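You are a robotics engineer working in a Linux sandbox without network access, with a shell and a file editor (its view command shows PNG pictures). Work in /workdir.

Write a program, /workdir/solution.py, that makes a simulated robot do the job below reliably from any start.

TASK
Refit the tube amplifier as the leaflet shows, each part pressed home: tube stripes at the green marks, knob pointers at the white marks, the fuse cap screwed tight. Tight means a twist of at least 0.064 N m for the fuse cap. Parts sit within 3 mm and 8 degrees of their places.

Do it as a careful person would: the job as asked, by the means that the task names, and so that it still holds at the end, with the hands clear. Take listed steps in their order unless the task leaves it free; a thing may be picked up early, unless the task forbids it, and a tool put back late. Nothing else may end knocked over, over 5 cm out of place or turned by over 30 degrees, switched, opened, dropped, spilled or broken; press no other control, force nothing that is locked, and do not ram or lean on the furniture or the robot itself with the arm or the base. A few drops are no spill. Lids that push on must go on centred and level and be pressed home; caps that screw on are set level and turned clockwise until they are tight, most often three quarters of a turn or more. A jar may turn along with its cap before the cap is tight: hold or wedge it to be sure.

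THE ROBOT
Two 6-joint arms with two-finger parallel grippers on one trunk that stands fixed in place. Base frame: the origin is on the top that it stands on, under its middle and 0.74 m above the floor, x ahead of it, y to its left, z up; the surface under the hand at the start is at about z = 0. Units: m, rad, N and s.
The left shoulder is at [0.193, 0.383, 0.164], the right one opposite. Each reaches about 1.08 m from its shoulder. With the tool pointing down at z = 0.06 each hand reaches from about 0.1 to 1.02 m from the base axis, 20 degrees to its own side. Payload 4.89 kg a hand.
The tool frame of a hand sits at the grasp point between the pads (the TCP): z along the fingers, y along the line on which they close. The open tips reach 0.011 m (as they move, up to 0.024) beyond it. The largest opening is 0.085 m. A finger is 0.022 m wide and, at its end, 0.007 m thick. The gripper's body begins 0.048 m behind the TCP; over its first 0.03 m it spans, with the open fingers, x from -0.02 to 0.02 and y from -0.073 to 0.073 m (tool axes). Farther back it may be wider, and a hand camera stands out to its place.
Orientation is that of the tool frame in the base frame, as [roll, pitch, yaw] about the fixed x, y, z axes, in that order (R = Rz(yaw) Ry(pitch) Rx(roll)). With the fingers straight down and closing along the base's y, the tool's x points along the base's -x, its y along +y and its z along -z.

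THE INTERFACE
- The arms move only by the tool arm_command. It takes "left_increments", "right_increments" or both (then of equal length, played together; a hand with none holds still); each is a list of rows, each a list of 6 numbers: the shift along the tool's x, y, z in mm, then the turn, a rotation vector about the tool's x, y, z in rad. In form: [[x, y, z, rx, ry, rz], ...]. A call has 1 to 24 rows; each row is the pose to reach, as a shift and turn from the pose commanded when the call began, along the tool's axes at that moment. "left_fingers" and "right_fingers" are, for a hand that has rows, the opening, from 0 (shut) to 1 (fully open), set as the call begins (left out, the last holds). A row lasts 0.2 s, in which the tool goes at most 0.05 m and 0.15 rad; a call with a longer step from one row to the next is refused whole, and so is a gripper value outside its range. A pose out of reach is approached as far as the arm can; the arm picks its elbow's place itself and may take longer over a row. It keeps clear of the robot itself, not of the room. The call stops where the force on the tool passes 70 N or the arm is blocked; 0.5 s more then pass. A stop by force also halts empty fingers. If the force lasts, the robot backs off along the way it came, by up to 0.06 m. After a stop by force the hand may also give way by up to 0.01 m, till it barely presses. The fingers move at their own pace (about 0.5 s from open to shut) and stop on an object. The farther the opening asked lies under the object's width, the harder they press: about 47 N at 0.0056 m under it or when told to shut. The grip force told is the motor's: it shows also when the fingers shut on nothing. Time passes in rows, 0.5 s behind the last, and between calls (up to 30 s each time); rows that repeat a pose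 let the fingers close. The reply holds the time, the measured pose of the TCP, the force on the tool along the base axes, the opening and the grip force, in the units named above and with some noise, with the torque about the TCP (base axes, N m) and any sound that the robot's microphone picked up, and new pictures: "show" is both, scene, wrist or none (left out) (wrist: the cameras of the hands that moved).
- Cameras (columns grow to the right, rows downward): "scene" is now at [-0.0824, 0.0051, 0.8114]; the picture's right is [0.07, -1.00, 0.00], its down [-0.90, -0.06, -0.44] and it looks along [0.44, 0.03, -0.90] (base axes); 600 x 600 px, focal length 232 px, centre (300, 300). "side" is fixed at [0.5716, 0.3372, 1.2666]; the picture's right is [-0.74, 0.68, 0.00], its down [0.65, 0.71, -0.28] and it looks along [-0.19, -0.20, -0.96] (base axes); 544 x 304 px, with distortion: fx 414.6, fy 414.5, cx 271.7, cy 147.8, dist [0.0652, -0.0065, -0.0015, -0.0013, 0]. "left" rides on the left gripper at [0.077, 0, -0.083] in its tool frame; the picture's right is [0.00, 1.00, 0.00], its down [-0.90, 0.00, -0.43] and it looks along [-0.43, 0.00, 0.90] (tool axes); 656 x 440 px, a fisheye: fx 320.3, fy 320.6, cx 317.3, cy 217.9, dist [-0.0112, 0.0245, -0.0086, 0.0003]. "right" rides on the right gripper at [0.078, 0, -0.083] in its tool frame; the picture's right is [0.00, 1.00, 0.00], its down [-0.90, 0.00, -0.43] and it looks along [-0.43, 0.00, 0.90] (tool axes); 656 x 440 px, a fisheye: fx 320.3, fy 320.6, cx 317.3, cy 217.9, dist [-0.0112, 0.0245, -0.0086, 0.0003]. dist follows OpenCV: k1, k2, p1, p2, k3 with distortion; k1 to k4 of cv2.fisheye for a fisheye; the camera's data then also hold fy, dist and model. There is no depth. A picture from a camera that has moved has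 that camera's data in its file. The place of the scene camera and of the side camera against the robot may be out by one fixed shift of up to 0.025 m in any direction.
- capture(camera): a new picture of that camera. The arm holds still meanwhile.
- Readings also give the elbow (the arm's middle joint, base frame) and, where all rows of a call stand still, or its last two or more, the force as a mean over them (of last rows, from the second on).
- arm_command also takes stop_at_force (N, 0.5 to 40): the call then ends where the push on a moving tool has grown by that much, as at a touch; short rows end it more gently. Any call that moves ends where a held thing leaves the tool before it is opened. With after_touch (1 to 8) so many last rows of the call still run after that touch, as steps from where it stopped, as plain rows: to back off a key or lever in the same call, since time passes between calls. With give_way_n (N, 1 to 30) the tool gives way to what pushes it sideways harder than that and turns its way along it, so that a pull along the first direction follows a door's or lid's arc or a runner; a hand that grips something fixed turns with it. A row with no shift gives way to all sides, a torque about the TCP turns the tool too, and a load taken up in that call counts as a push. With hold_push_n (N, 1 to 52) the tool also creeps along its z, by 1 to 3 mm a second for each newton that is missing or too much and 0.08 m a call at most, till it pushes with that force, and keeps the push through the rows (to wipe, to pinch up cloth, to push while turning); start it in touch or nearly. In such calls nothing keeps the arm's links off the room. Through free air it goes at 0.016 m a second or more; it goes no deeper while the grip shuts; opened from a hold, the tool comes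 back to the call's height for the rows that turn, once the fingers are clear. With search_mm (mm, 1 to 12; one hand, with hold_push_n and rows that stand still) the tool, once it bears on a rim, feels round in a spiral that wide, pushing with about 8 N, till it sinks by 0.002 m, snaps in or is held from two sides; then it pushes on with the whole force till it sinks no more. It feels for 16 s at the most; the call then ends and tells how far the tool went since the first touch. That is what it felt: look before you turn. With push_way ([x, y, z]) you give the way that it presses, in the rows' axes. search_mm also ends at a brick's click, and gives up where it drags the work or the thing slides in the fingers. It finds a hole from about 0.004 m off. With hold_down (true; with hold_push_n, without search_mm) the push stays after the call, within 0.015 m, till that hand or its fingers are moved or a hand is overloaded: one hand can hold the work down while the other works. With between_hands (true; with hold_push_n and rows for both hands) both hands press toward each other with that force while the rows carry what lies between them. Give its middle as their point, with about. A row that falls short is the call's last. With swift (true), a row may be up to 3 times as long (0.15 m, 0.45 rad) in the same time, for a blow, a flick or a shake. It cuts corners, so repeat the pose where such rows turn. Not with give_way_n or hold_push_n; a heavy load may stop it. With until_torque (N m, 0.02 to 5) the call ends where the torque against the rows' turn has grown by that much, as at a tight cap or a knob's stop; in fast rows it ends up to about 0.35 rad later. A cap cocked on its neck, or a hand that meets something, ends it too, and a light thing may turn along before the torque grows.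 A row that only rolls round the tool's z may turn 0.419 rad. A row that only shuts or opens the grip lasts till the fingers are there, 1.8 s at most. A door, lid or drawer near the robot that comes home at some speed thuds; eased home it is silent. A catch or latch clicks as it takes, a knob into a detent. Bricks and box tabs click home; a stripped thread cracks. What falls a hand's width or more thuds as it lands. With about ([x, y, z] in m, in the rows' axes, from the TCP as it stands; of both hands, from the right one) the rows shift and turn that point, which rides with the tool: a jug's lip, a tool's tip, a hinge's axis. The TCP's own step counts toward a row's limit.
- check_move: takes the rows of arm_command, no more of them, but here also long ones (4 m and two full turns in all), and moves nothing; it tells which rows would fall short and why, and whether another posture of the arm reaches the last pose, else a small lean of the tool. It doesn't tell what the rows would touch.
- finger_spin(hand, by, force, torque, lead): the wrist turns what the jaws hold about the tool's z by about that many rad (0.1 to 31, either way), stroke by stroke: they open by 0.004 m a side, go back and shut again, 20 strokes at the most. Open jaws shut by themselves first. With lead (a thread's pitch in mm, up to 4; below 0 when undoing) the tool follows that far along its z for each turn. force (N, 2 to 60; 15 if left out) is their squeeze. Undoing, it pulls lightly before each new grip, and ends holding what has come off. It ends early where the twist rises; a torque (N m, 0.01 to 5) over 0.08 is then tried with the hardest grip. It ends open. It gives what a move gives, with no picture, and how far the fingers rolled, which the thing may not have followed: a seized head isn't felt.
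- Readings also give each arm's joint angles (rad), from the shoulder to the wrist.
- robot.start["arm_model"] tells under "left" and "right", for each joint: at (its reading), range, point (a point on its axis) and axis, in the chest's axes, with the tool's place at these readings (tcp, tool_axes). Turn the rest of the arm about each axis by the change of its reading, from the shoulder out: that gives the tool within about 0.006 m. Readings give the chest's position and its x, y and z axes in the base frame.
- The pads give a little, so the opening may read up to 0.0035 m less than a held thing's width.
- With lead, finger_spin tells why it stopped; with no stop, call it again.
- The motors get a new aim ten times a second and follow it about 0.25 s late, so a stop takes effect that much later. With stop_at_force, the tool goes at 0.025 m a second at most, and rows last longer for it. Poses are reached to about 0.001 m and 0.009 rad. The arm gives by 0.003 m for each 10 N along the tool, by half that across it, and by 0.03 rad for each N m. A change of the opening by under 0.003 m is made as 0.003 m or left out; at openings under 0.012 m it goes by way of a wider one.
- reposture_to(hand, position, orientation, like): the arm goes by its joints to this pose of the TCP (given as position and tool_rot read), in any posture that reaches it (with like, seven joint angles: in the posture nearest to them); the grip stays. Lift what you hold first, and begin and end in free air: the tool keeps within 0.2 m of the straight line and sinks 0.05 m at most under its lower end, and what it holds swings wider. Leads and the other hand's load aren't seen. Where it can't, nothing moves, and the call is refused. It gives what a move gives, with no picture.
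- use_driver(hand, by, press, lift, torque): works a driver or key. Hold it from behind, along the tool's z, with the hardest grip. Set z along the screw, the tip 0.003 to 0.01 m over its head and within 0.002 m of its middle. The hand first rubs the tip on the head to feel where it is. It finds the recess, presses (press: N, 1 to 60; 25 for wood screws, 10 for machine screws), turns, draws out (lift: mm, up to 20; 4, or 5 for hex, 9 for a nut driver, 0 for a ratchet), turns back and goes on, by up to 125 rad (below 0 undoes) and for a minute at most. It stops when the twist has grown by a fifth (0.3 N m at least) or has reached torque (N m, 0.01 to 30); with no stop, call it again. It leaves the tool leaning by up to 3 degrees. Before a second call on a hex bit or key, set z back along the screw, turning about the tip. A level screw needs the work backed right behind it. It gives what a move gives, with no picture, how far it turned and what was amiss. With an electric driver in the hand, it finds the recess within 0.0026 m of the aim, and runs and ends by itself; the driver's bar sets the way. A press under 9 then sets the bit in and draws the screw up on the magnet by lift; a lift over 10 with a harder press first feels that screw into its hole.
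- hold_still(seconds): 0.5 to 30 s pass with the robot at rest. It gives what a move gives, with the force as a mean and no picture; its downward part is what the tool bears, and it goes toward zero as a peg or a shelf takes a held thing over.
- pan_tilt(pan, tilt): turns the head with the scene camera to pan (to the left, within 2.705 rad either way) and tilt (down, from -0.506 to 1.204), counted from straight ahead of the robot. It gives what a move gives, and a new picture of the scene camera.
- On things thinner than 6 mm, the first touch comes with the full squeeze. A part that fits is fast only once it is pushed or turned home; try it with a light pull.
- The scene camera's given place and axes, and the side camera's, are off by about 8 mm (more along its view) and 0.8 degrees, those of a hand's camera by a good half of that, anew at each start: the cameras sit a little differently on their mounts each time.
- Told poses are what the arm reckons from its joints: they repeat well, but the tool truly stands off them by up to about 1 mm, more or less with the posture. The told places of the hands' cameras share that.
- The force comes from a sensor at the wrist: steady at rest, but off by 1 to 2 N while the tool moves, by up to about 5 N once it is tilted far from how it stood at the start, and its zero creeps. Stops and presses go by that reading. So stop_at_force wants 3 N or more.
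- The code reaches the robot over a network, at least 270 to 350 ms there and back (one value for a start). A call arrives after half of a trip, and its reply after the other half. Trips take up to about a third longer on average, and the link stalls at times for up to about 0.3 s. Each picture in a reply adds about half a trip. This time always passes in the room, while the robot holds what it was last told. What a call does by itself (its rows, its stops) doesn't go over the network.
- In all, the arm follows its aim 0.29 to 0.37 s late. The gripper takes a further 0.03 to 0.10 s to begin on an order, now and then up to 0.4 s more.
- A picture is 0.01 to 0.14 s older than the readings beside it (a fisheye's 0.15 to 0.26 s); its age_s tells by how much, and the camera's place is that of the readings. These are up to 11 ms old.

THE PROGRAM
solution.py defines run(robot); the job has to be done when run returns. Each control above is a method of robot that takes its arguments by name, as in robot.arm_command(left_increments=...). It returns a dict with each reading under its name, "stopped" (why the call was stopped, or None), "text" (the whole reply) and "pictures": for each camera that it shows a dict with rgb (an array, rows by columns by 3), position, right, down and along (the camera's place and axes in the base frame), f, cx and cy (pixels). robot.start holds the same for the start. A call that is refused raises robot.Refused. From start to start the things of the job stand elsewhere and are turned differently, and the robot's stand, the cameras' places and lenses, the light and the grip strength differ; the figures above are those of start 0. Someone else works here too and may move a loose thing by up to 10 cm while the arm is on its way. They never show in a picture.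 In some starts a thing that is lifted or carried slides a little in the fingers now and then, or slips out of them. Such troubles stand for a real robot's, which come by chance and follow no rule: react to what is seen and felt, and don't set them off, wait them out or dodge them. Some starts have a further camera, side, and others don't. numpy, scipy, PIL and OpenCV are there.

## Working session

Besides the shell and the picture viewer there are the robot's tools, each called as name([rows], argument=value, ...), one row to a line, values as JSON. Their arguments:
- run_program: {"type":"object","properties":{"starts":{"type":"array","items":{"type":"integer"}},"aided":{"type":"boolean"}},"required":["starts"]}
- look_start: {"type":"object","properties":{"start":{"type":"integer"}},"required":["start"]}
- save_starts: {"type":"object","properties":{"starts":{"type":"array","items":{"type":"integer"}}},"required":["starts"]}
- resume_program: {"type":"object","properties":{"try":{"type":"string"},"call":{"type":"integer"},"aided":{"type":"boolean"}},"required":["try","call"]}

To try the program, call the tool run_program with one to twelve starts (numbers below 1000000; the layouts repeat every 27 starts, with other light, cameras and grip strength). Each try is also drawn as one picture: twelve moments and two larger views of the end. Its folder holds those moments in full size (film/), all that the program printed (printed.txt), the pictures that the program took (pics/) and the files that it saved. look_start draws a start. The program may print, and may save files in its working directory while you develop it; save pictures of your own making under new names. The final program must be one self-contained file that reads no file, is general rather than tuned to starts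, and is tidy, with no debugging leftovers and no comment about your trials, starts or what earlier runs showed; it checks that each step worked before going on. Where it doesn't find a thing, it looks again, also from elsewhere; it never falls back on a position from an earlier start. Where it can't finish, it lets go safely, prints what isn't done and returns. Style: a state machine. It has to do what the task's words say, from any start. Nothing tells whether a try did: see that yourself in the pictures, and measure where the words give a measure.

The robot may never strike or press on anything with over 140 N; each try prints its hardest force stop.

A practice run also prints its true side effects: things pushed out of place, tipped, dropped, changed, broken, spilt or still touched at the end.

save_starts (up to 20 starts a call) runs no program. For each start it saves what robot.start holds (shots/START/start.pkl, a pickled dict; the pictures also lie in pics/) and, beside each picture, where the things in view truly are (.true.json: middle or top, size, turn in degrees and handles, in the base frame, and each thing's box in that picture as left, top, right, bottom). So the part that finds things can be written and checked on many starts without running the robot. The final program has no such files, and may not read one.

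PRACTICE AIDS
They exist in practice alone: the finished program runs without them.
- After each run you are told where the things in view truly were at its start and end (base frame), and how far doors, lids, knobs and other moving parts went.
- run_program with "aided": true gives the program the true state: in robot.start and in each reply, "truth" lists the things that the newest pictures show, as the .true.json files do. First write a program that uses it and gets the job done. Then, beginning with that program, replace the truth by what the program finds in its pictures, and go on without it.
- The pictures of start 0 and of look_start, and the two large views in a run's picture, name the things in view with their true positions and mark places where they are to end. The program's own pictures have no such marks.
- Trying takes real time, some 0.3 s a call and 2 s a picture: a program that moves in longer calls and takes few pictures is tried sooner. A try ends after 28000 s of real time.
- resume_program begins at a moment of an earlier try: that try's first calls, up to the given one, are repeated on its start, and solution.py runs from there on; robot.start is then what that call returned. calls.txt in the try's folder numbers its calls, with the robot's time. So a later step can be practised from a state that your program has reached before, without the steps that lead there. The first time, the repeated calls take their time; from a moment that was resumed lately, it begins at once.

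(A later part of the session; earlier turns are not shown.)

```bash
cd /workdir; ls; wc -l src/*; cat dev/build.sh
```

```text
__pycache__
bak
dev
pics
runs
shots
solution.py
src
start0
v
   145 src/a_geometry.py
   166 src/b_solids.py
   109 src/c_parts.py
   149 src/d_camera.py
   116 src/e_amp.py
   334 src/f_fit.py
   118 src/g_find.py
   154 src/h_bench.py
    91 src/i_room.py
   283 src/j_plan.py
   145 src/k_arms.py
   475 src/l_job.py
  2285 total
#!/bin/bash
# build.sh [final | extra python lines for the wrapper]
cd /workdir
if [ "$1" = final ]; then cat src/*.py > solution.py; else (cat src/*.py dev/hook.py; echo "$1") > solution.py; fi
python -c "import ast;ast.parse(open('solution.py').read())"; python -m pyflakes solution.py 2>/dev/null | head; wc -l solution.py
```

```bash
cd /workdir; cat src/l_job*
```

```text
# ---------------------------------------------------------------- the job

# Where the right hand looks from in a survey, as TCP, heading in degrees and tilt; the left hand mirrors them.
# The first ones lie over the amplifier and serve to calibrate the camera.
SURVEY_VIEWS = [((0.36, -0.01, 0.26), 0, 0.2), ((0.5, -0.02, 0.36), 0, 0.0), ((0.45, -0.03, 0.33), 170, 0.1), ((0.36, 0.1, 0.29), 90, 0.15),
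                ((0.35, -0.15, 0.3), 90, 0.15), ((0.26, -0.14, 0.3), 0, 0.15), ((0.12, 0.18, 0.28), 0, 0.1), ((0.2, -0.17, 0.3), 160, 0.15),
                ((0.36, -0.42, 0.32), 90, 0.2), ((0.52, -0.32, 0.33), 0, 0.1), ((0.31, -0.34, 0.32), 0, 0.2), ((0.4, -0.5, 0.32), -60, 0.2)]
CALIBRATION_VIEWS = 6
HOVER_Z = {**{kind: z + 0.012 for kind, z in MOUTH_Z.items()}, "shield can": 0.14, "fuse cap": 0.1}
# The push under which a part finds into its seat, how deep it then is at least, and the pushes that take it home.
LEAD_IN = {**dict.fromkeys(SEATS, 14), "capacitor": 25, "fuse": 6, "fuse cap": 6}
ENTERED = {**dict.fromkeys(SEATS, 4 * MM), "fuse cap": 3 * MM}
GRIP_PUSHES, TOP_PUSHES = {**dict.fromkeys(SEATS, (25, 35)), "knob": (24,), "fuse": ()}, (38, 52)
# What is tried after one, two and three failures at a seat: a shift along the camera's heading, and a turn.
TRIMS = [(0.0, 0.0), (0.0, 0.0), (1.2 * MM, 0.07), (-1.2 * MM, -0.07)]
CERTAIN = 0.3
TIGHT_TWIST, LEAST_TURN = 0.12, 4.5
FAILURES_PER_PICK, STEPS_PER_PART = 5, 150


class State(Enum):
    SURVEY = auto()
    CHOOSE = auto()
    INSPECT = auto()
    NUDGE = auto()
    PICK = auto()
    ASSESS = auto()
    PASS_OVER = auto()
    SET_DOWN = auto()
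    ALIGN = auto()
    ENTER = auto()
    PRESS = auto()
    TAMP = auto()
    SCREW = auto()
    RELEASE = auto()
    RECOVER = auto()
    FINISH = auto()


class Job:
    """The state machine.  Each state is a method that does one step and returns the next state."""

    def __init__(self, robot):
        self.arms, self.bench = Arms(robot), Bench(None)
        self.planner = Planner(self.bench)
        self.random = np.random.default_rng(0)
        self.part, self.views, self.angles = None, [], []
        self.surveys = self.steps = self.failures = self.stalls = 0
        self.needs_survey = True

    def run(self):
        state = State.CHOOSE
        while state is not State.FINISH and self.steps < STEPS_PER_PART:
            self.steps += 1
            state = self.step(state)
        self.finish()

    def step(self, state):
        try:
            return getattr(self, state.name.lower())()
        except Setback as setback:
            print(f"Setback: {setback}.")
            if isinstance(setback, OutOfReach):
                self.planner.avoid(setback.pose)
            self.needs_survey |= isinstance(setback, Dropped)
            self.failures += 1
            return State.RECOVER

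    @property
    def kind(self):
        """The kind of part that the leaflet asks for next, or None."""
        return next((kind for kind, seats in SEATS.items() if (kind, seats[-1]) not in self.bench.fitted), None)

    @property
    def holder(self):
        return next((hand for hand in HANDS if self.arms.load[hand]), None)

    # ------------------------------------------------------------ moving about

    def rise(self, hand):
        pose = self.arms.pose(hand)
        lifted = self.planner.lifted(pose, self.arms.load[hand])
        if lifted is not pose and self.arms.line(lifted, 0.02):
            raise Setback(f"the {hand} hand could not rise")

    def cross(self, hand, joints, opening=None):
        """Take an arm to a posture through free air."""
        arms = self.arms
        points = carried_points(max(arms.pose(hand).opening, opening or 0), arms.load[hand])
        route = find_route(hand, arms.joints(hand), joints, points, Obstacles(self.planner.solids() + arms.solids(other(hand))))
        if route is None:
            raise OutOfReach(poses_at(hand, joints)[0])
        arms.follow(hand, route, None if arms.load[hand] else opening)

    def rest(self, hand, postures):
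        """Take an arm to the first of these postures, unless it is in one of them."""
        if all(np.abs(self.arms.joints(hand) - posture).max() > 0.1 for posture in postures):
            self.rise(hand)
            self.cross(hand, postures[0])

    def travel(self, goal, *beyond):
        """Take a hand to a pose: up out of the clutter, across and down.  The other arm makes way for it and the poses beyond."""
        if goal.joints is None:
            raise OutOfReach(goal)
        above = self.planner.lifted(goal, self.arms.load[goal.hand])
        self.rise(goal.hand)
        self.rest(other(goal.hand), list(self.planner.clear_rests(above, goal, *beyond)) or REST_POSTURES[-1:])
        self.cross(goal.hand, above.joints, goal.opening)
        if above is not goal:
            self.arms.approach(goal)

    # ------------------------------------------------------------ looking

    def look_around(self, hand):
        views = []
        for place, angle, tilt in SURVEY_VIEWS:
            jitter = self.random.uniform(-1, 1, 4) * (0.03, 0.03, 0.01, 0.5) * (self.surveys > 1)
            pose = Pose(hand, (place + jitter[:3]) * MIRROR[hand], facing((np.radians(angle) + jitter[3]) * MIRROR[hand][1], tilt))
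            if self.planner.can_reach(self.planner.obstacles(), pose):
                self.travel(pose)
                views.append(self.arms.look(hand))
        return views

    def calibrate(self, views):
        """Calibrate both cameras on the empty amplifier, and find it."""
        frames = []
        for hand, camera in self.arms.cameras.items():
            camera.mount, frame, count, scatter = calibrate(views[hand][:CALIBRATION_VIEWS], find_amplifier(views[hand][0]))
            if count < 20 or scatter > 0.5:
                raise Setback(f"the {hand} camera did not make out the amplifier")
            for view in views[hand]:
                view.set_mount(camera.mount)
            camera.table_tint = table_tint(views[hand])
            frames.append(frame)
        self.bench.amplifier = Frame(np.mean([frame.origin for frame in frames], 0), np.mean([frame.angle for frame in frames]))

    def find_amplifier_again(self, views, least):
        """Refine the amplifier's frame by at least so many sightings of its landmarks.  If it was moved, go by its deck first."""
        known = self.bench.amplifier
        frame, count = locate(views, known, 6 * MM, known.origin)
        if count < least:
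            frame = fit_plate(views, "deck", DECK_CORNERS, known, 0.06, 0.2)[0]
            frame, count = locate(views, frame, 8 * MM, frame.origin)
        if count >= least:
            self.bench.amplifier = frame

    def lose_track(self):
        """Note that the chosen part is not where it was thought to be."""
        self.bench.loose.remove(self.part)
        self.bench.mistakes.append(self.part)

    def sight(self, hand):
        """Look at the chosen part and refine its pose.  Returns whether it is still there; if not, look for it nearby."""
        bench, part, view = self.bench, self.part, self.arms.look(hand)
        seen = bench.refit(part, [view], 3 * MM, part.kind in TWO_ENDED and part.certainty < CERTAIN)
        if seen.score < 0.55 * bench.least_score(seen):
            self.lose_track()
            bench.find_flat([view], TableMap([view], 0.015, bench.large_solids()), 2)
            self.needs_survey = bench.missing(part.kind) > 0
            return False
        self.views = (self.views if gap(seen.middle, part.middle) < 3 * MM else []) + [view]
        if len(self.views) > 1:
            seen = bench.refit(seen, self.views, MM)
        self.part = bench.loose[bench.loose.index(part)] = read_details(seen, view, bench.sight_of(part))
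        return True

    def measure(self, hand, views):
        """Find out how a hand's load sits in its fingers.  Returns the load in the base frame."""
        pose = self.arms.pose(hand)
        part = fit_held(self.arms.carried(hand), pose.axes, views, clear_of(pose.pads()))
        for view in views:
            part = read_details(part, view)
        self.arms.load[hand] = part.relative(pose)
        return part

    # ------------------------------------------------------------ working at a seat

    def placing(self, z):
        """The pose that holds the load over its seat, with its foot at this height."""
        shift, swing = TRIMS[self.stalls % len(TRIMS)]
        foot = self.bench.seat(self.kind, z) + shift * level(self.angles[0])
        return placing(self.holder, self.arms.load[self.holder], foot, self.angles[0] + swing * (self.kind in MARK_HEADING))

    def depth(self):
        """How far the load's foot is below the mouth of its seat."""
        return self.bench.seat(self.kind, MOUTH_Z[self.kind])[2] - self.arms.carried(self.holder).at(0.0)[2]

    def stroke(self, angles, **options):
        """Take the cap anew at the first of these headings, and turn it through them.  Returns whether the robot stopped."""
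        arms, hand = self.arms, self.holder
        cap = standing(self.kind, self.bench.seat(self.kind, 0.0), arms.carried(hand).at(0.0)[2])
        if abs(wrap(heading(arms.pose(hand).axes[:, 0]) - angles[0])) > 0.08:
            arms.let_go(hand, RELEASE_SPARE)
            arms.line(top_grip(hand, cap, level(angles[0])))
            arms.grip(hand, cap)
        return arms.push(hand, 4, [placing(hand, arms.load[hand], cap.at(0.0), angle) for angle in angles], **options)

    def is_tight(self, slack):
        """Turn the cap on in small steps, and tell whether the twist rises from its slack reading to that of a tight cap."""
        arms, hand = self.arms, self.holder
        for _ in range(10):
            if arms.twist(hand) - slack > TIGHT_TWIST:
                return True
            arms.play([arms.pose(hand).rolled(0.015)] * 2)
        return False

    def note_fitted(self, hand):
        self.bench.fitted.append((self.kind, self.bench.next_seat(self.kind)))
        self.steps = 0
        self.planner.avoided.clear()
        self.rise(hand)

    # ------------------------------------------------------------ the states

    def survey(self):
        """Look over the whole table with both hands, and find the amplifier and the parts."""
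        self.surveys += 1
        self.steps += 10
        views = {hand: self.look_around(hand) for hand in HANDS[::-1]}
        if self.bench.amplifier is None:
            self.calibrate(views)
        else:
            self.find_amplifier_again(views["left"] + views["right"], 6)
        self.bench.survey(views["left"] + views["right"])
        self.needs_survey = False
        return State.CHOOSE

    def choose(self):
        """Choose what is in the way on the amplifier, or else the part of the next kind that is easiest to grip."""
        bench = self.bench
        if self.kind is None:
            return State.FINISH
        parts = list(filter(bench.on_amplifier, bench.loose)) or [part for part in bench.loose if part.kind == self.kind]
        if self.needs_survey or not parts:
            return State.SURVEY
        self.part = cheapest([(1.0, part) for part in parts], lambda part: np.clip(self.planner.grip(part, part)[1] - 1, 0, 100))[0]
        return State.INSPECT

    def inspect(self):
        """Look closely at the chosen part: where it is, where its mark points, and which end is its top."""
        kind, along, self.views = self.part.kind, heading(self.part.axis), []
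        if self.part.is_upright:
            ways = [(0.0, -0.1)] + [(angle, -0.2) for angle in (2.1, -2.1) if kind in TUBES]
        elif kind in TUBES:
            ways = [(along + np.pi / 2, -0.55), (along - np.pi / 2, -0.55)]
        else:
            ways = [(along, -0.3), (along + np.pi, -0.3)]
        for angle, tilt in ways:
            if self.views and (self.part.mark is not None or self.part.certainty > CERTAIN):
                break
            pose = self.planner.viewpoint(self.part, angle, tilt, self.bench.sight_of(self.part))
            if pose is not None:
                self.travel(pose)
                if not self.sight(pose.hand):
                    return State.CHOOSE
        return State.PICK

    def nudge(self):
        """Push a part out of a gap where the fingers have no room, or else clear a neighbour away."""
        bench, part = self.bench, self.part
        push = None if part.is_upright else self.planner.nudge(part)
        if push is None:
            for neighbour in sorted(bench.loose, key=lambda thing: gap(thing.middle, part.middle)):
                if neighbour is not part and gap(neighbour.middle, part.middle) < 0.15 and self.planner.grip(neighbour, neighbour)[0]:
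                    self.part = neighbour
                    return State.INSPECT
            bench.mistakes.append(part)
            print(f"There is no way to grip the {part.kind}.")
            return State.SURVEY
        first, last, pushed = push
        self.travel(first, last)
        self.arms.line(last, 4 * MM, stop_at_force=6)
        reached = self.arms.pose(first.hand)
        self.arms.line(reached.shifted(6 * MM * unit(first.position - last.position)))
        self.part = bench.loose[bench.loose.index(part)] = replace(pushed, middle=pushed.middle + (reached.position - last.position) * (1, 1, 0))
        return State.INSPECT

    def pick(self):
        """Take a last look from just over the part, grip it and lift it."""
        planned = self.part
        grip = self.planner.grip(planned, planned)[0]
        if grip is None:
            return State.NUDGE
        self.travel(grip.backed(APPROACH), grip)
        if not self.sight(grip.hand):
            return State.CHOOSE
        adjusted = following(grip, planned, self.part)
        if self.part.axis @ planned.axis < 0 or not adjusted.is_near(grip, 5 * MM):
            return State.PICK
        try:
            self.arms.approach(adjusted)
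            self.arms.grip(grip.hand, self.part)
        except Setback:
            self.lose_track()
            self.planner.avoid(grip)
            self.needs_survey = True
            raise
        self.bench.loose.remove(self.part)
        self.failures = self.stalls = 0
        self.rise(grip.hand)
        return State.ASSESS

    def assess(self):
        """Decide by how the load sits whether it can go to its seat or has to be gripped anew."""
        hand = self.holder
        if hangs(self.arms.load[hand]):
            self.measure(hand, [self.arms.look(hand)])
        load = self.arms.load[hand]
        if load.kind != self.kind or self.failures >= FAILURES_PER_PICK:
            return State.SET_DOWN
        if not hangs(load):
            return State.PASS_OVER if can_take_over(load) else State.SET_DOWN
        if self.planner.seating(hand, load, self.planner.obstacles()):
            return State.ALIGN
        self.failures += 1
        return State.PASS_OVER if load.kind in SIDE_GRIPS else State.SET_DOWN

    def pass_over(self):
        """Pass the load to the other hand: from a grip at its side to one at its top, or back."""
        arms, giver, taker = self.arms, self.holder, other(self.holder)
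        meeting = self.planner.meeting(giver, arms.load[giver])
        if meeting is None:
            return State.SET_DOWN
        holding, grip = meeting
        if not arms.pose(giver).is_near(holding, 0.01):
            self.travel(holding)
        self.rise(taker)
        self.cross(taker, grip.backed(STAND_OFF).joints, grip.opening)
        expected = arms.carried(giver)
        part = self.measure(giver, [arms.look(giver), arms.look(taker)])
        if part.axis @ expected.axis < 0.98:
            return State.ASSESS
        if hangs(arms.load[giver]):
            grip = side_grip(taker, part, grip.axes[:, 2])
        else:
            grip = self.planner.taking(arms.pose(giver), part, part.marked_side if part.kind in TUBES else grip.axes[:, 0])
            if grip is None:
                return State.SET_DOWN
        self.cross(taker, grip.backed(STAND_OFF).joints, grip.opening)
        arms.approach(grip)
        arms.grip(taker, part)
        arms.let_go(giver, SPARES[0])
        arms.line(arms.pose(giver).backed(STAND_OFF), 0.02)
        return State.ASSESS

    def set_down(self):
        """Put the load where it can be gripped in a better way."""
        arms, hand = self.arms, self.holder
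        pose = self.planner.setting_down(hand, arms.load[hand])
        if pose is None:
            raise Setback(f"there is no place for the {arms.load[hand].kind}")
        self.travel(pose.shifted(0.025 * Z), pose)
        arms.line(pose.shifted(-2 * MM * Z), 2 * MM, stop_at_force=5)
        self.bench.loose.append(arms.load[hand].moved(pose))
        self.planner.avoided.clear()
        arms.let_go(hand, SPARES[0])
        arms.line(arms.pose(hand).backed(APPROACH), 0.02)
        return State.CHOOSE

    def align(self):
        """Check where the amplifier stands, hold the load over its seat and measure both in the same picture."""
        arms, bench, hand = self.arms, self.bench, self.holder
        overview = self.planner.overview(hand, arms.load[hand])
        if overview:
            self.travel(overview)
            self.find_amplifier_again([arms.look(hand)], 2)
        self.angles = self.planner.seating(hand, arms.load[hand], self.planner.obstacles())
        if not self.angles:
            return State.ASSESS
        self.travel(self.placing(HOVER_Z[self.kind]), self.placing(RELEASE_Z[self.kind]))
        view = arms.look(hand)
        bench.amplifier = locate([view], bench.amplifier, 3 * MM, bench.seat(self.kind, 0.0))[0]
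        self.measure(hand, [view])
        self.angles = self.planner.seating(hand, arms.load[hand], self.planner.obstacles())
        return State.ENTER if self.angles else State.ASSESS

    def enter(self):
        """Lower the load till it bears on something.  One that touches early has slid down in the fingers."""
        arms, hand, kind = self.arms, self.holder, self.kind
        arms.snaps = 0
        arms.approach(self.placing(HOVER_Z[kind] - 4 * MM))
        if kind == "shield can":
            arms.approach(self.placing(MOUTH_Z[kind] + 8 * MM))
        arms.line(self.placing(RELEASE_Z[kind] - (0 if kind == "fuse" else 2 * MM)), 2 * MM, stop_at_force=5)
        if self.depth() < -MM:
            arms.load[hand].middle += self.depth() * arms.load[hand].axis
        return State.PRESS

    def press(self):
        """Press the load home, feeling for the way in if it rests on the rim."""
        arms, hand, kind = self.arms, self.holder, self.kind
        if self.depth() < ENTERED[kind]:
            arms.push(hand, LEAD_IN[kind])
        if self.depth() < ENTERED[kind] and kind != "capacitor":
            arms.push(hand, max(LEAD_IN[kind], 8), search_mm=3)
        if self.depth() < ENTERED[kind] and not arms.snaps:
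            self.stalls += 1
            raise Setback(f"the {kind} did not go into its seat")
        if kind == "fuse cap":
            return State.SCREW
        return State.RELEASE if arms.press(hand, GRIP_PUSHES[kind]) else State.TAMP

    def tamp(self):
        """Let the part go in its seat, press on its top with shut fingers, and feel whether it is home."""
        arms, hand, kind = self.arms, self.holder, self.kind
        top = self.bench.seat(kind, HOME_Z[kind] + SHAPES[kind].length)
        home = Pose(hand, top, frame_about(-Z, arms.pose(hand).axes[:, 0])).backed(finger_reach(0.0))
        arms.let_go(hand, RELEASE_SPARE)
        arms.line(home.shifted(0.028 * Z), 0.01)
        arms.set_fingers(hand, 0.0)
        arms.line(home.shifted(-6 * MM * Z), 2 * MM, stop_at_force=4)
        snapped = arms.press(hand, (5,) if kind == "fuse" else TOP_PUSHES)
        excess = arms.pose(hand).position[2] - home.position[2]
        arms.line(home.shifted(0.028 * Z), 0.01)
        if snapped or -4 * MM < excess < 2 * MM:
            self.note_fitted(hand)
            return State.CHOOSE
        if excess > 0:
            self.bench.loose.append(standing(kind, top, HOME_Z[kind] + excess))
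        self.needs_survey = excess < 0
        raise Setback(f"the {kind} is not home")

    def screw(self):
        """Turn the cap clockwise, stroke by stroke, till it is tight.  One that is tight too soon is cocked, and is undone."""
        arms, hand, turned = self.arms, self.holder, 0.0
        angles, slack = np.arange(self.angles[0], self.angles[-1], -0.05), arms.twist(hand)
        while turned < 8 * np.pi:
            tight = self.stroke(angles, until_torque=TIGHT_TWIST) and self.is_tight(slack)
            turned += wrap(angles[0] - heading(arms.pose(hand).axes[:, 0]))
            if tight:
                break
        if tight and turned > LEAST_TURN:
            return State.RELEASE
        for _ in range(int(min(turned, LEAST_TURN) / np.ptp(angles)) + 2):
            self.stroke(angles[::-1])
        raise Setback("the fuse cap did not take the thread")

    def release(self):
        """Let the fitted part go and lift the hand clear of it."""
        hand = self.holder
        self.arms.let_go(hand, RELEASE_SPARE)
        self.note_fitted(hand)
        return State.CHOOSE

    def recover(self):
        """Get the hands clear after a setback, and go on from what they hold."""
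        arms = self.arms
        for hand in HANDS:
            pose = arms.pose(hand)
            surroundings = Obstacles(self.planner.solids() + arms.solids(other(hand)))
            if not arms.load[hand] and surroundings.room(pose.points(20), 0.02) < 0.015 and pose.backed(APPROACH).joints is not None:
                arms.line(pose.backed(APPROACH), 0.02)
        if self.holder:
            self.rise(self.holder)
            return State.ASSESS
        return State.CHOOSE

    def finish(self):
        """Put down what is still held, take both arms away, and say what is not done."""
        for _ in range(3):
            if self.holder:
                self.step(State.SET_DOWN)
        for hand in HANDS:
            try:
                self.rest(hand, REST_POSTURES)
            except Setback as setback:
                print(f"Setback: {setback}.")
        left = [kind for kind, seats in SEATS.items() for seat in seats if (kind, seat) not in self.bench.fitted]
        print(f"Not fitted: {', '.join(left)}." if left else "The amplifier is refitted.")


def run(robot):
    Job(robot).run()
```

```bash
cd /workdir; cat src/a_geometry.py src/b_solids.py src/c_parts.py
```

```text
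"""Refit the tube amplifier in the order of its leaflet.

The hand cameras are calibrated on the amplifier's sockets and survey the table.  A state machine then
takes each part in turn: it looks at it from close by, grips it, passes a lying part to the other hand
so that it hangs upright, measures how it sits in the fingers, presses it home and checks the result.
All lengths are in metres and all angles in radians, in the base frame unless said otherwise.
"""
from dataclasses import dataclass, field, replace
from enum import Enum, auto
from functools import cached_property, lru_cache
from itertools import product

import cv2
import numpy as np
from scipy import ndimage
from scipy.optimize import least_squares
from scipy.spatial.transform import Rotation

MM = 0.001
X, Y, Z = np.eye(3)
DOWN = np.diag([-1.0, 1.0, -1.0])
HANDS = ("left", "right")


# ---------------------------------------------------------------- geometry

def turn(axis, angle):
    return Rotation.from_rotvec(np.asarray(axis) * angle).as_matrix()


def rotvec(matrix):
    return Rotation.from_matrix(matrix).as_rotvec()


def unit(vector):
    return vector / np.linalg.norm(vector, axis=-1, keepdims=True)


def wrap(angle):
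    return (angle + np.pi) % (2 * np.pi) - np.pi


def level(angle):
    """The level unit vector(s) with this heading."""
    return np.stack([np.cos(angle), np.sin(angle), np.zeros_like(angle)], -1)


def heading(vector):
    return np.arctan2(vector[..., 1], vector[..., 0])


def at_height(point, z):
    return np.array([point[0], point[1], z])


def gap(a, b):
    """The distance of two points, seen from above."""
    return np.hypot(a[0] - b[0], a[1] - b[1])


def facing(angle, tilt=0.0):
    """Fingers down and the camera looking toward this heading; a positive tilt makes it look steeper."""
    return turn(Z, angle) @ turn(Y, tilt) @ DOWN


def frame_about(axis, toward=X):
    """Axes whose z is this axis and whose x leans toward the given direction."""
    z = unit(axis)
    y = unit(np.cross(z, toward + 1e-4 * Y))
    return np.stack([np.cross(y, z), y, z], -1)


def grid(middle, across, along, half_across, half_along, step):
    """The points of a plane, one per pixel: columns run across, rows along."""
    a = np.arange(-round(half_across / step), round(half_across / step) + 1) * step
    b = np.arange(-round(half_along / step), round(half_along / step) + 1) * step
    return middle + a[None, :, None] * across + b[:, None, None] * along


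def peak(values):
    """The index of the largest value, refined by a parabola along each axis, and that value."""
    index = np.array(np.unravel_index(np.argmax(values), values.shape))
    fine = index.astype(float)
    top = values[tuple(index)]
    for axis, step in enumerate(np.eye(values.ndim, dtype=int)):
        if 0 < index[axis] < values.shape[axis] - 1:
            before, after = values[tuple(index - step)], values[tuple(index + step)]
            fine[axis] += 0.5 * (before - after) / min(before - 2 * top + after, -1e-12)
    return fine, float(top)


# ---------------------------------------------------------------- the arms

SHOULDER = np.array([0.06, -0.42, 0.164])
UPPER_ARM, FOREARM, WRIST_SIDE, WRIST_LINK, WRIST_TO_TCP = 0.425, 0.392, 0.134, 0.1, 0.242
JOINT_RANGE = np.array([[-2.9, 2.9], [-1.6, 1.9], [0.25, 2.72], [-1.1, 4.7], [0.35, 2.79], [-3.02, 3.02]])
MIRROR = {"right": np.array([1.0, 1.0, 1.0]), "left": np.array([1.0, -1.0, 1.0])}


def other(hand):
    return "left" if hand == "right" else "right"


def forward(hand, joints):
    """For rows of joint angles: the TCPs, the tool axes and the links as (start, end, radius)."""
    q = np.atleast_2d(joints).T[:, :, None]
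    out, side = level(q[0, :, 0]), level(q[0, :, 0] + np.pi / 2)
    elbow = SHOULDER + UPPER_ARM * (np.sin(q[1]) * out + np.cos(q[1]) * Z)
    wrist = elbow + FOREARM * (np.sin(q[1] + q[2]) * out + np.cos(q[1] + q[2]) * Z)
    pitch = q[1] + q[2] - q[3]
    link = np.cos(pitch) * out - np.sin(pitch) * Z
    z = np.cos(q[4]) * side - np.sin(q[4]) * (np.cos(pitch) * Z + np.sin(pitch) * out)
    x = -np.cos(q[5]) * link - np.sin(q[5]) * np.cross(z, link)
    bend = wrist + WRIST_SIDE * side
    last = bend + WRIST_LINK * link
    lump = SHOULDER + 0.138 * side
    links = [(lump, elbow + 0.138 * side, 0.058), (elbow + 0.14 * side, elbow, 0.062), (elbow, wrist, 0.046),
             (wrist, bend, 0.046), (bend - 0.015 * link, last, 0.046), (last - 0.015 * z, last + 0.125 * z, 0.044),
             (SHOULDER + 0 * side, lump, 0.068), (SHOULDER + 0 * side, SHOULDER - 0.15 * Z + 0 * side, 0.07)]
    m = MIRROR[hand]
    axes = np.stack([x, np.cross(z, x), z], -1) * np.outer(m, m)
    return (last + WRIST_TO_TCP * z) * m, axes, [(a * m, b * m, r) for a, b, r in links]


def inverse(hand, position, axes):
    """The joint angles, elbow up, that give this tool pose, or None."""
    m = MIRROR[hand]
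    x, _, z = (axes * np.outer(m, m)).T
    last = position * m - WRIST_TO_TCP * z - SHOULDER
    distance = np.hypot(last[0], last[1])
    if distance < WRIST_SIDE + 0.02:
        return None
    pan = heading(last) - np.arcsin(WRIST_SIDE / distance)
    out, side = level(pan), level(pan + np.pi / 2)
    pitch = np.arctan2(-z @ out, -z[2])
    link = np.cos(pitch) * out - np.sin(pitch) * Z
    wrist = last - WRIST_LINK * link
    cosine = ((wrist @ out) ** 2 + wrist[2] ** 2 - UPPER_ARM ** 2 - FOREARM ** 2) / (2 * UPPER_ARM * FOREARM)
    if abs(cosine) > 1:
        return None
    elbow = np.arccos(cosine)
    lift = np.arctan2(wrist @ out, wrist[2]) - np.arctan2(FOREARM * np.sin(elbow), UPPER_ARM + FOREARM * cosine)
    joints = np.array([pan, lift, elbow, lift + elbow - pitch, np.arccos(np.clip(z @ side, -1, 1)),
                       np.arctan2(-x @ np.cross(z, link), -x @ link)])
    return joints if np.all((joints >= JOINT_RANGE[:, 0]) & (joints <= JOINT_RANGE[:, 1])) else None


# ---------------------------------------------------------------- solids

@dataclass
class Frame:
    """Where a thing stands on the table: its origin and its heading."""
    origin: np.ndarray
    angle: float

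    def __call__(self, local):
        return self.origin + np.asarray(local, float) @ turn(Z, self.angle).T

    def local(self, points):
        return (points - self.origin) @ turn(Z, self.angle)

    def box(self, low, high):
        """The box between two corners that are given in this frame, in mm."""
        low, high = np.array(low) * MM, np.array(high) * MM
        return Box(self((low + high) / 2), turn(Z, self.angle), np.abs(high - low) / 2)


@dataclass
class Box:
    middle: np.ndarray
    axes: np.ndarray
    half: np.ndarray

    def distance(self, points):
        beyond = np.abs((points - self.middle) @ self.axes) - self.half
        return np.linalg.norm(np.maximum(beyond, 0), axis=-1) + np.minimum(beyond.max(-1), 0)

    def skin(self):
        corners = np.stack(np.meshgrid(*[np.linspace(-1, 1, 5)] * 3), -1).reshape(-1, 3)
        return self.middle + (corners * self.half) @ self.axes.T


@dataclass
class Cylinder:
    start: np.ndarray
    end: np.ndarray
    radius: float

    def distance(self, points):
        axis, offset = unit(self.end - self.start), points - (self.start + self.end) / 2
        along = offset @ axis
        out = np.linalg.norm(offset - along[..., None] * axis, axis=-1) - self.radius
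        past = np.abs(along) - np.linalg.norm(self.end - self.start) / 2
        return np.hypot(np.maximum(out, 0), np.maximum(past, 0)) + np.minimum(np.maximum(out, past), 0)

    def skin(self, rings=6):
        circle = level(np.linspace(0, 2 * np.pi, 12, endpoint=False)) @ frame_about(self.end - self.start).T
        return (np.linspace(self.start, self.end, rings)[:, None] + self.radius * circle).reshape(-1, 3)


def clear_of(solids):
    """A test that tells which points these solids leave in sight of an eye."""
    def in_sight(points, eye):
        sight_lines = points[:, None] + unit(eye - points)[:, None] * np.geomspace(2 * MM, 0.16, 20)[:, None]
        return np.all([solid.distance(sight_lines).min(1) > 0 for solid in solids], 0)

    return in_sight


def link_solids(hand, joints):
    """The links of an arm as cylinders that reach over their joints."""
    links = [(a[0], b[0], radius, unit(b[0] - a[0]) * radius) for a, b, radius in forward(hand, joints)[2]]
    return [Cylinder(a - over, b + over, radius) for a, b, radius, over in links]


POST = [Cylinder(-0.01 * Z, 0.03 * Z, 0.055), Cylinder(np.array([0, 0, 0.0]), np.array([-0.08, 0, 0.9]), 0.04)]
WIDEST = 0.085


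def finger_reach(width):
    """How far the finger tips reach beyond the TCP at this opening."""
    return np.interp(width, [0.0, 0.02, 0.04, 0.06, 0.085], [0.0235, 0.0235, 0.0225, 0.019, 0.011])


def hand_blocks(width):
    """The gripper as flat blocks in tool axes: for each the corners (y, z) of its side and its range of x, in mm."""
    inner, tip = width / 2 / MM, finger_reach(width) / MM
    finger = [([(inner, tip), (inner + 7, tip), (inner + 7, tip - 5), (inner, tip - 5)], (-11, 11)),
              ([(inner, tip - 5), (inner + 13, tip - 6), (inner + 16, tip - 36), (inner, tip - 38)], (-11, 11)),
              ([(inner + 4, tip - 38), (inner + 24, tip - 37), (inner + 31, tip - 46), (inner + 4, tip - 52)], (-19, 19)),
              ([(inner + 4, tip - 52), (inner + 31, tip - 46), (71, -72), (20, -62)], (-19, 19)),
              ([(20, -62), (71, -72), (71, -92), (20, -92)], (-20, 20))]
    mirrored = [([(-y, z) for y, z in corners], span) for corners, span in finger]
    body = [([(-25, -48), (25, -48), (25, -80), (-25, -80)], (-20, 20)),
            ([(-39, -80), (39, -80), (39, -130), (-39, -130)], (-30, 39)),
            ([(-18, -81), (18, -81), (18, -125), (-18, -125)], (-57, -30)),
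            ([(-24, -80), (24, -80), (24, -125), (-24, -125)], (39, 102))]
    return finger + mirrored + body


def block_points(corners, span, pitch):
    """Points on the faces of a block, about a pitch apart."""
    a, b, c, d = np.array(corners, float)
    count = lambda *lengths: int(np.ceil(max(lengths) / pitch)) + 1
    u = np.linspace(0, 1, count(np.linalg.norm(b - a), np.linalg.norm(c - d)))[:, None, None]
    v = np.linspace(0, 1, count(np.linalg.norm(d - a), np.linalg.norm(c - b)))[None, :, None]
    side = (a + u * (b - a)) * (1 - v) + (d + u * (c - d)) * v
    rim = np.vstack([side[0], side[-1], side[1:-1, 0], side[1:-1, -1]])
    return np.array([(x, y, z) for x in np.linspace(*span, count(span[1] - span[0]))
                     for y, z in (side.reshape(-1, 2) if x in span else rim)]) * MM


@lru_cache(maxsize=None)
def hand_points(width_mm, pitch):
    return np.vstack([block_points(corners, span, pitch) for corners, span in hand_blocks(width_mm * MM)])


@dataclass(frozen=True, eq=False)
class Pose:
    """A hand's TCP, its tool axes and the opening of its fingers."""
    hand: str
    position: np.ndarray
    axes: np.ndarray
    opening: float = WIDEST

    def __call__(self, local):
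        return self.position + local @ self.axes.T

    def shifted(self, offset):
        return replace(self, position=self.position + offset)

    def backed(self, distance):
        return self.shifted(-distance * self.axes[:, 2])

    def rolled(self, angle):
        return replace(self, axes=self.axes @ turn(Z, angle))

    def opened(self, spare):
        return replace(self, opening=min(self.opening + spare, WIDEST))

    def is_near(self, pose, distance):
        """Whether the fingers lie within this distance of those of another pose."""
        marks = np.vstack([np.zeros(3), 0.05 * np.eye(3)])
        return np.linalg.norm(self(marks) - pose(marks), axis=1).max() < distance

    @cached_property
    def joints(self):
        return inverse(self.hand, self.position, self.axes)

    def points(self, pitch):
        return self(hand_points(round(self.opening / MM), pitch))

    def bodies(self):
        """Points on each block of the gripper: ten of the fingers, the palm, and those behind it."""
        return [self(block_points(*block, 12)) for block in hand_blocks(self.opening)]

    def pads(self):
        """The ends of the two fingers as boxes."""
        half = np.array([11, 7, 19]) * MM
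        return [Box(self(np.array([0, side * (self.opening / 2 + half[1]), finger_reach(self.opening) - half[2]])), self.axes, half) for side in (-1, 1)]

    def boxes(self):
        """The gripper as a few boxes."""
        tip, side = finger_reach(self.opening) / MM, self.opening / 2 / MM
        blocks = np.array([[(-11, -side - 16, -16), (11, side + 16, tip)], [(-19, -side - 31, -45), (19, side + 31, tip - 37)],
                           [(-20, -71, -92), (20, 71, -45)], [(-57, -39, -130), (102, 39, -80)]]) * MM
        return [Box(self((low + high) / 2), self.axes, (high - low) / 2) for low, high in blocks]


def poses_at(hand, joints, opening=WIDEST):
    return [Pose(hand, tcp, axes, opening) for tcp, axes in zip(*forward(hand, joints)[:2])]


# ---------------------------------------------------------------- the parts

class Shape:
    """A body of revolution with a colour that tells it from the others.

    Its outline runs from foot to top as (height, radius, colour from there on), in mm."""

    def __init__(self, telling, outline):
        self.telling = telling
        self.length = outline[-1][0] * MM
        self.heights = np.array([row[0] for row in outline]) * MM - self.length / 2
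        self.radii = np.array([row[1] for row in outline]) * MM
        self.colours = [row[2] for row in outline[:-1]]
        self.radius = self.radii.max()
        self.corners = np.stack([self.radii, 0 * self.radii, self.heights], -1)
        self.slopes = unit(np.diff(self.corners, axis=0))
        self.normals = np.cross(Y, self.slopes)

    def radius_at(self, height):
        return np.interp(height, self.heights, self.radii, left=0.0, right=0.0)

    def support(self, rise):
        """The height of the middle over what the part rests on, when its axis rises by this angle."""
        rise = np.asarray(rise)[..., None]
        return (self.radii * np.abs(np.cos(rise)) - self.heights * np.sin(rise)).max(-1)

    @property
    def resting_rise(self):
        rises = np.radians(np.arange(-10, 10, 0.25))
        return rises[np.argmin(self.support(rises))]


def tube(colour, base, glass, dome):
    pins = [(0, 0, None), (0, 4, None), (2, 10, None), (14, 10, colour), (14, base[1], colour)]
    return Shape(colour, pins + [(*corner, "glass") for corner in [base] + glass] + [(*corner, "dome") for corner in dome] + [(dome[-1][0], 0, None)])


SHAPES = {
    "brown tube": tube("brown", (34, 16.4), [(35.3, 15.2), (66, 20.8), (76.5, 21.9), (94, 15.9)], [(107.9, 13.6), (115, 10.3), (117, 5)]),
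    "black tube": tube("black", (30.5, 15.5), [(32, 15.1)], [(87.9, 14.7), (94.8, 11.2), (97.3, 5)]),
    "red tube": tube("red", (27.4, 14.3), [(28.6, 13.5)], [(63.6, 12.7), (69.4, 9.9), (71.3, 4.5)]),
    "capacitor": Shape("blue", [(0, 0, "blue"), (0, 13.4, "blue"), (1, 14.4, "blue"), (59, 14.4, "blue"), (60, 13.4, "blue"), (61.2, 11.5, None), (61.2, 0, None)]),
    "shield can": Shape("metal", [(0, 0, None), (0, 18.2, "metal"), (0, 19, "metal"), (76, 19, "metal"), (81.6, 17, "mirror"), (81.6, 7.8, None), (81.6, 0, None)]),
    "fuse": Shape("metal", [(0, 0, "metal"), (0, 3.0, "metal"), (32, 3.0, "metal"), (32, 0, None)]),
    "fuse cap": Shape("red", [(0, 0, "black"), (0, 9.6, "black"), (26.3, 9.6, "black"), (26.3, 5, "red"), (26.3, 0, None)]),
    "knob": Shape("cream", [(0, 0, "cream"), (0, 14.6, "cream"), (1.5, 14.6, "cream"), (4, 11.2, "cream"), (19, 10.2, "cream"), (19, 0, None)]),
}


@dataclass(eq=False)
class Part:
    """A part with its middle and its axis from foot to top.

    mark is the way that its stripe or pointer faces, once seen; blank lists the ways in which it was not found;
    certainty sums up how clearly its ends were told apart."""
    kind: str
    middle: np.ndarray
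    axis: np.ndarray
    mark: np.ndarray = None
    blank: np.ndarray = field(default_factory=lambda: np.zeros((0, 3)))
    certainty: float = 0.0
    score: float = 0.0

    @property
    def shape(self):
        return SHAPES[self.kind]

    def at(self, height):
        """The point of the axis at this height over the foot."""
        return self.middle + (height - self.shape.length / 2) * self.axis

    @property
    def is_upright(self):
        return self.axis[2] > 0.95

    @property
    def marked_side(self):
        """The way that the mark faces, or else the side that has been looked at least."""
        if self.mark is not None:
            return self.mark
        sides = level(np.radians(np.arange(0, 360, 10))) @ frame_about(self.axis).T
        return sides[np.exp(5 * sides @ self.blank.T).sum(1).argmin()]

    def reversed(self):
        return replace(self, axis=-self.axis, certainty=-self.certainty)

    def moved(self, pose):
        """The part in the base frame, when it is given in the frame of a tool with this pose."""
        return replace(self, middle=pose(self.middle), axis=pose.axes @ self.axis, blank=self.blank @ pose.axes.T,
                       mark=None if self.mark is None else pose.axes @ self.mark)

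    def relative(self, pose):
        """The part in the frame of a tool with this pose."""
        return self.moved(Pose(pose.hand, -pose.axes.T @ pose.position, pose.axes.T))

    def solids(self):
        s = self.shape
        return [Cylinder(self.middle + a * self.axis, self.middle + b * self.axis, max(r, t))
                for a, b, r, t in zip(s.heights, s.heights[1:], s.radii, s.radii[1:]) if b - a > 2.5 * MM]


def grip_width(load):
    """How wide the pads stand when they hold a part that lies so in the tool's frame."""
    heights = np.linspace(-0.5, 0.5, 60) * load.shape.length
    x, _, z = (load.middle + heights[:, None] * load.axis).T
    outside = np.maximum(np.abs(x) - 11 * MM, np.abs(z - 4.5 * MM) - 18 * MM)
    return 2 * load.shape.radius_at(heights[outside <= max(outside.min(), 0)]).max()
```

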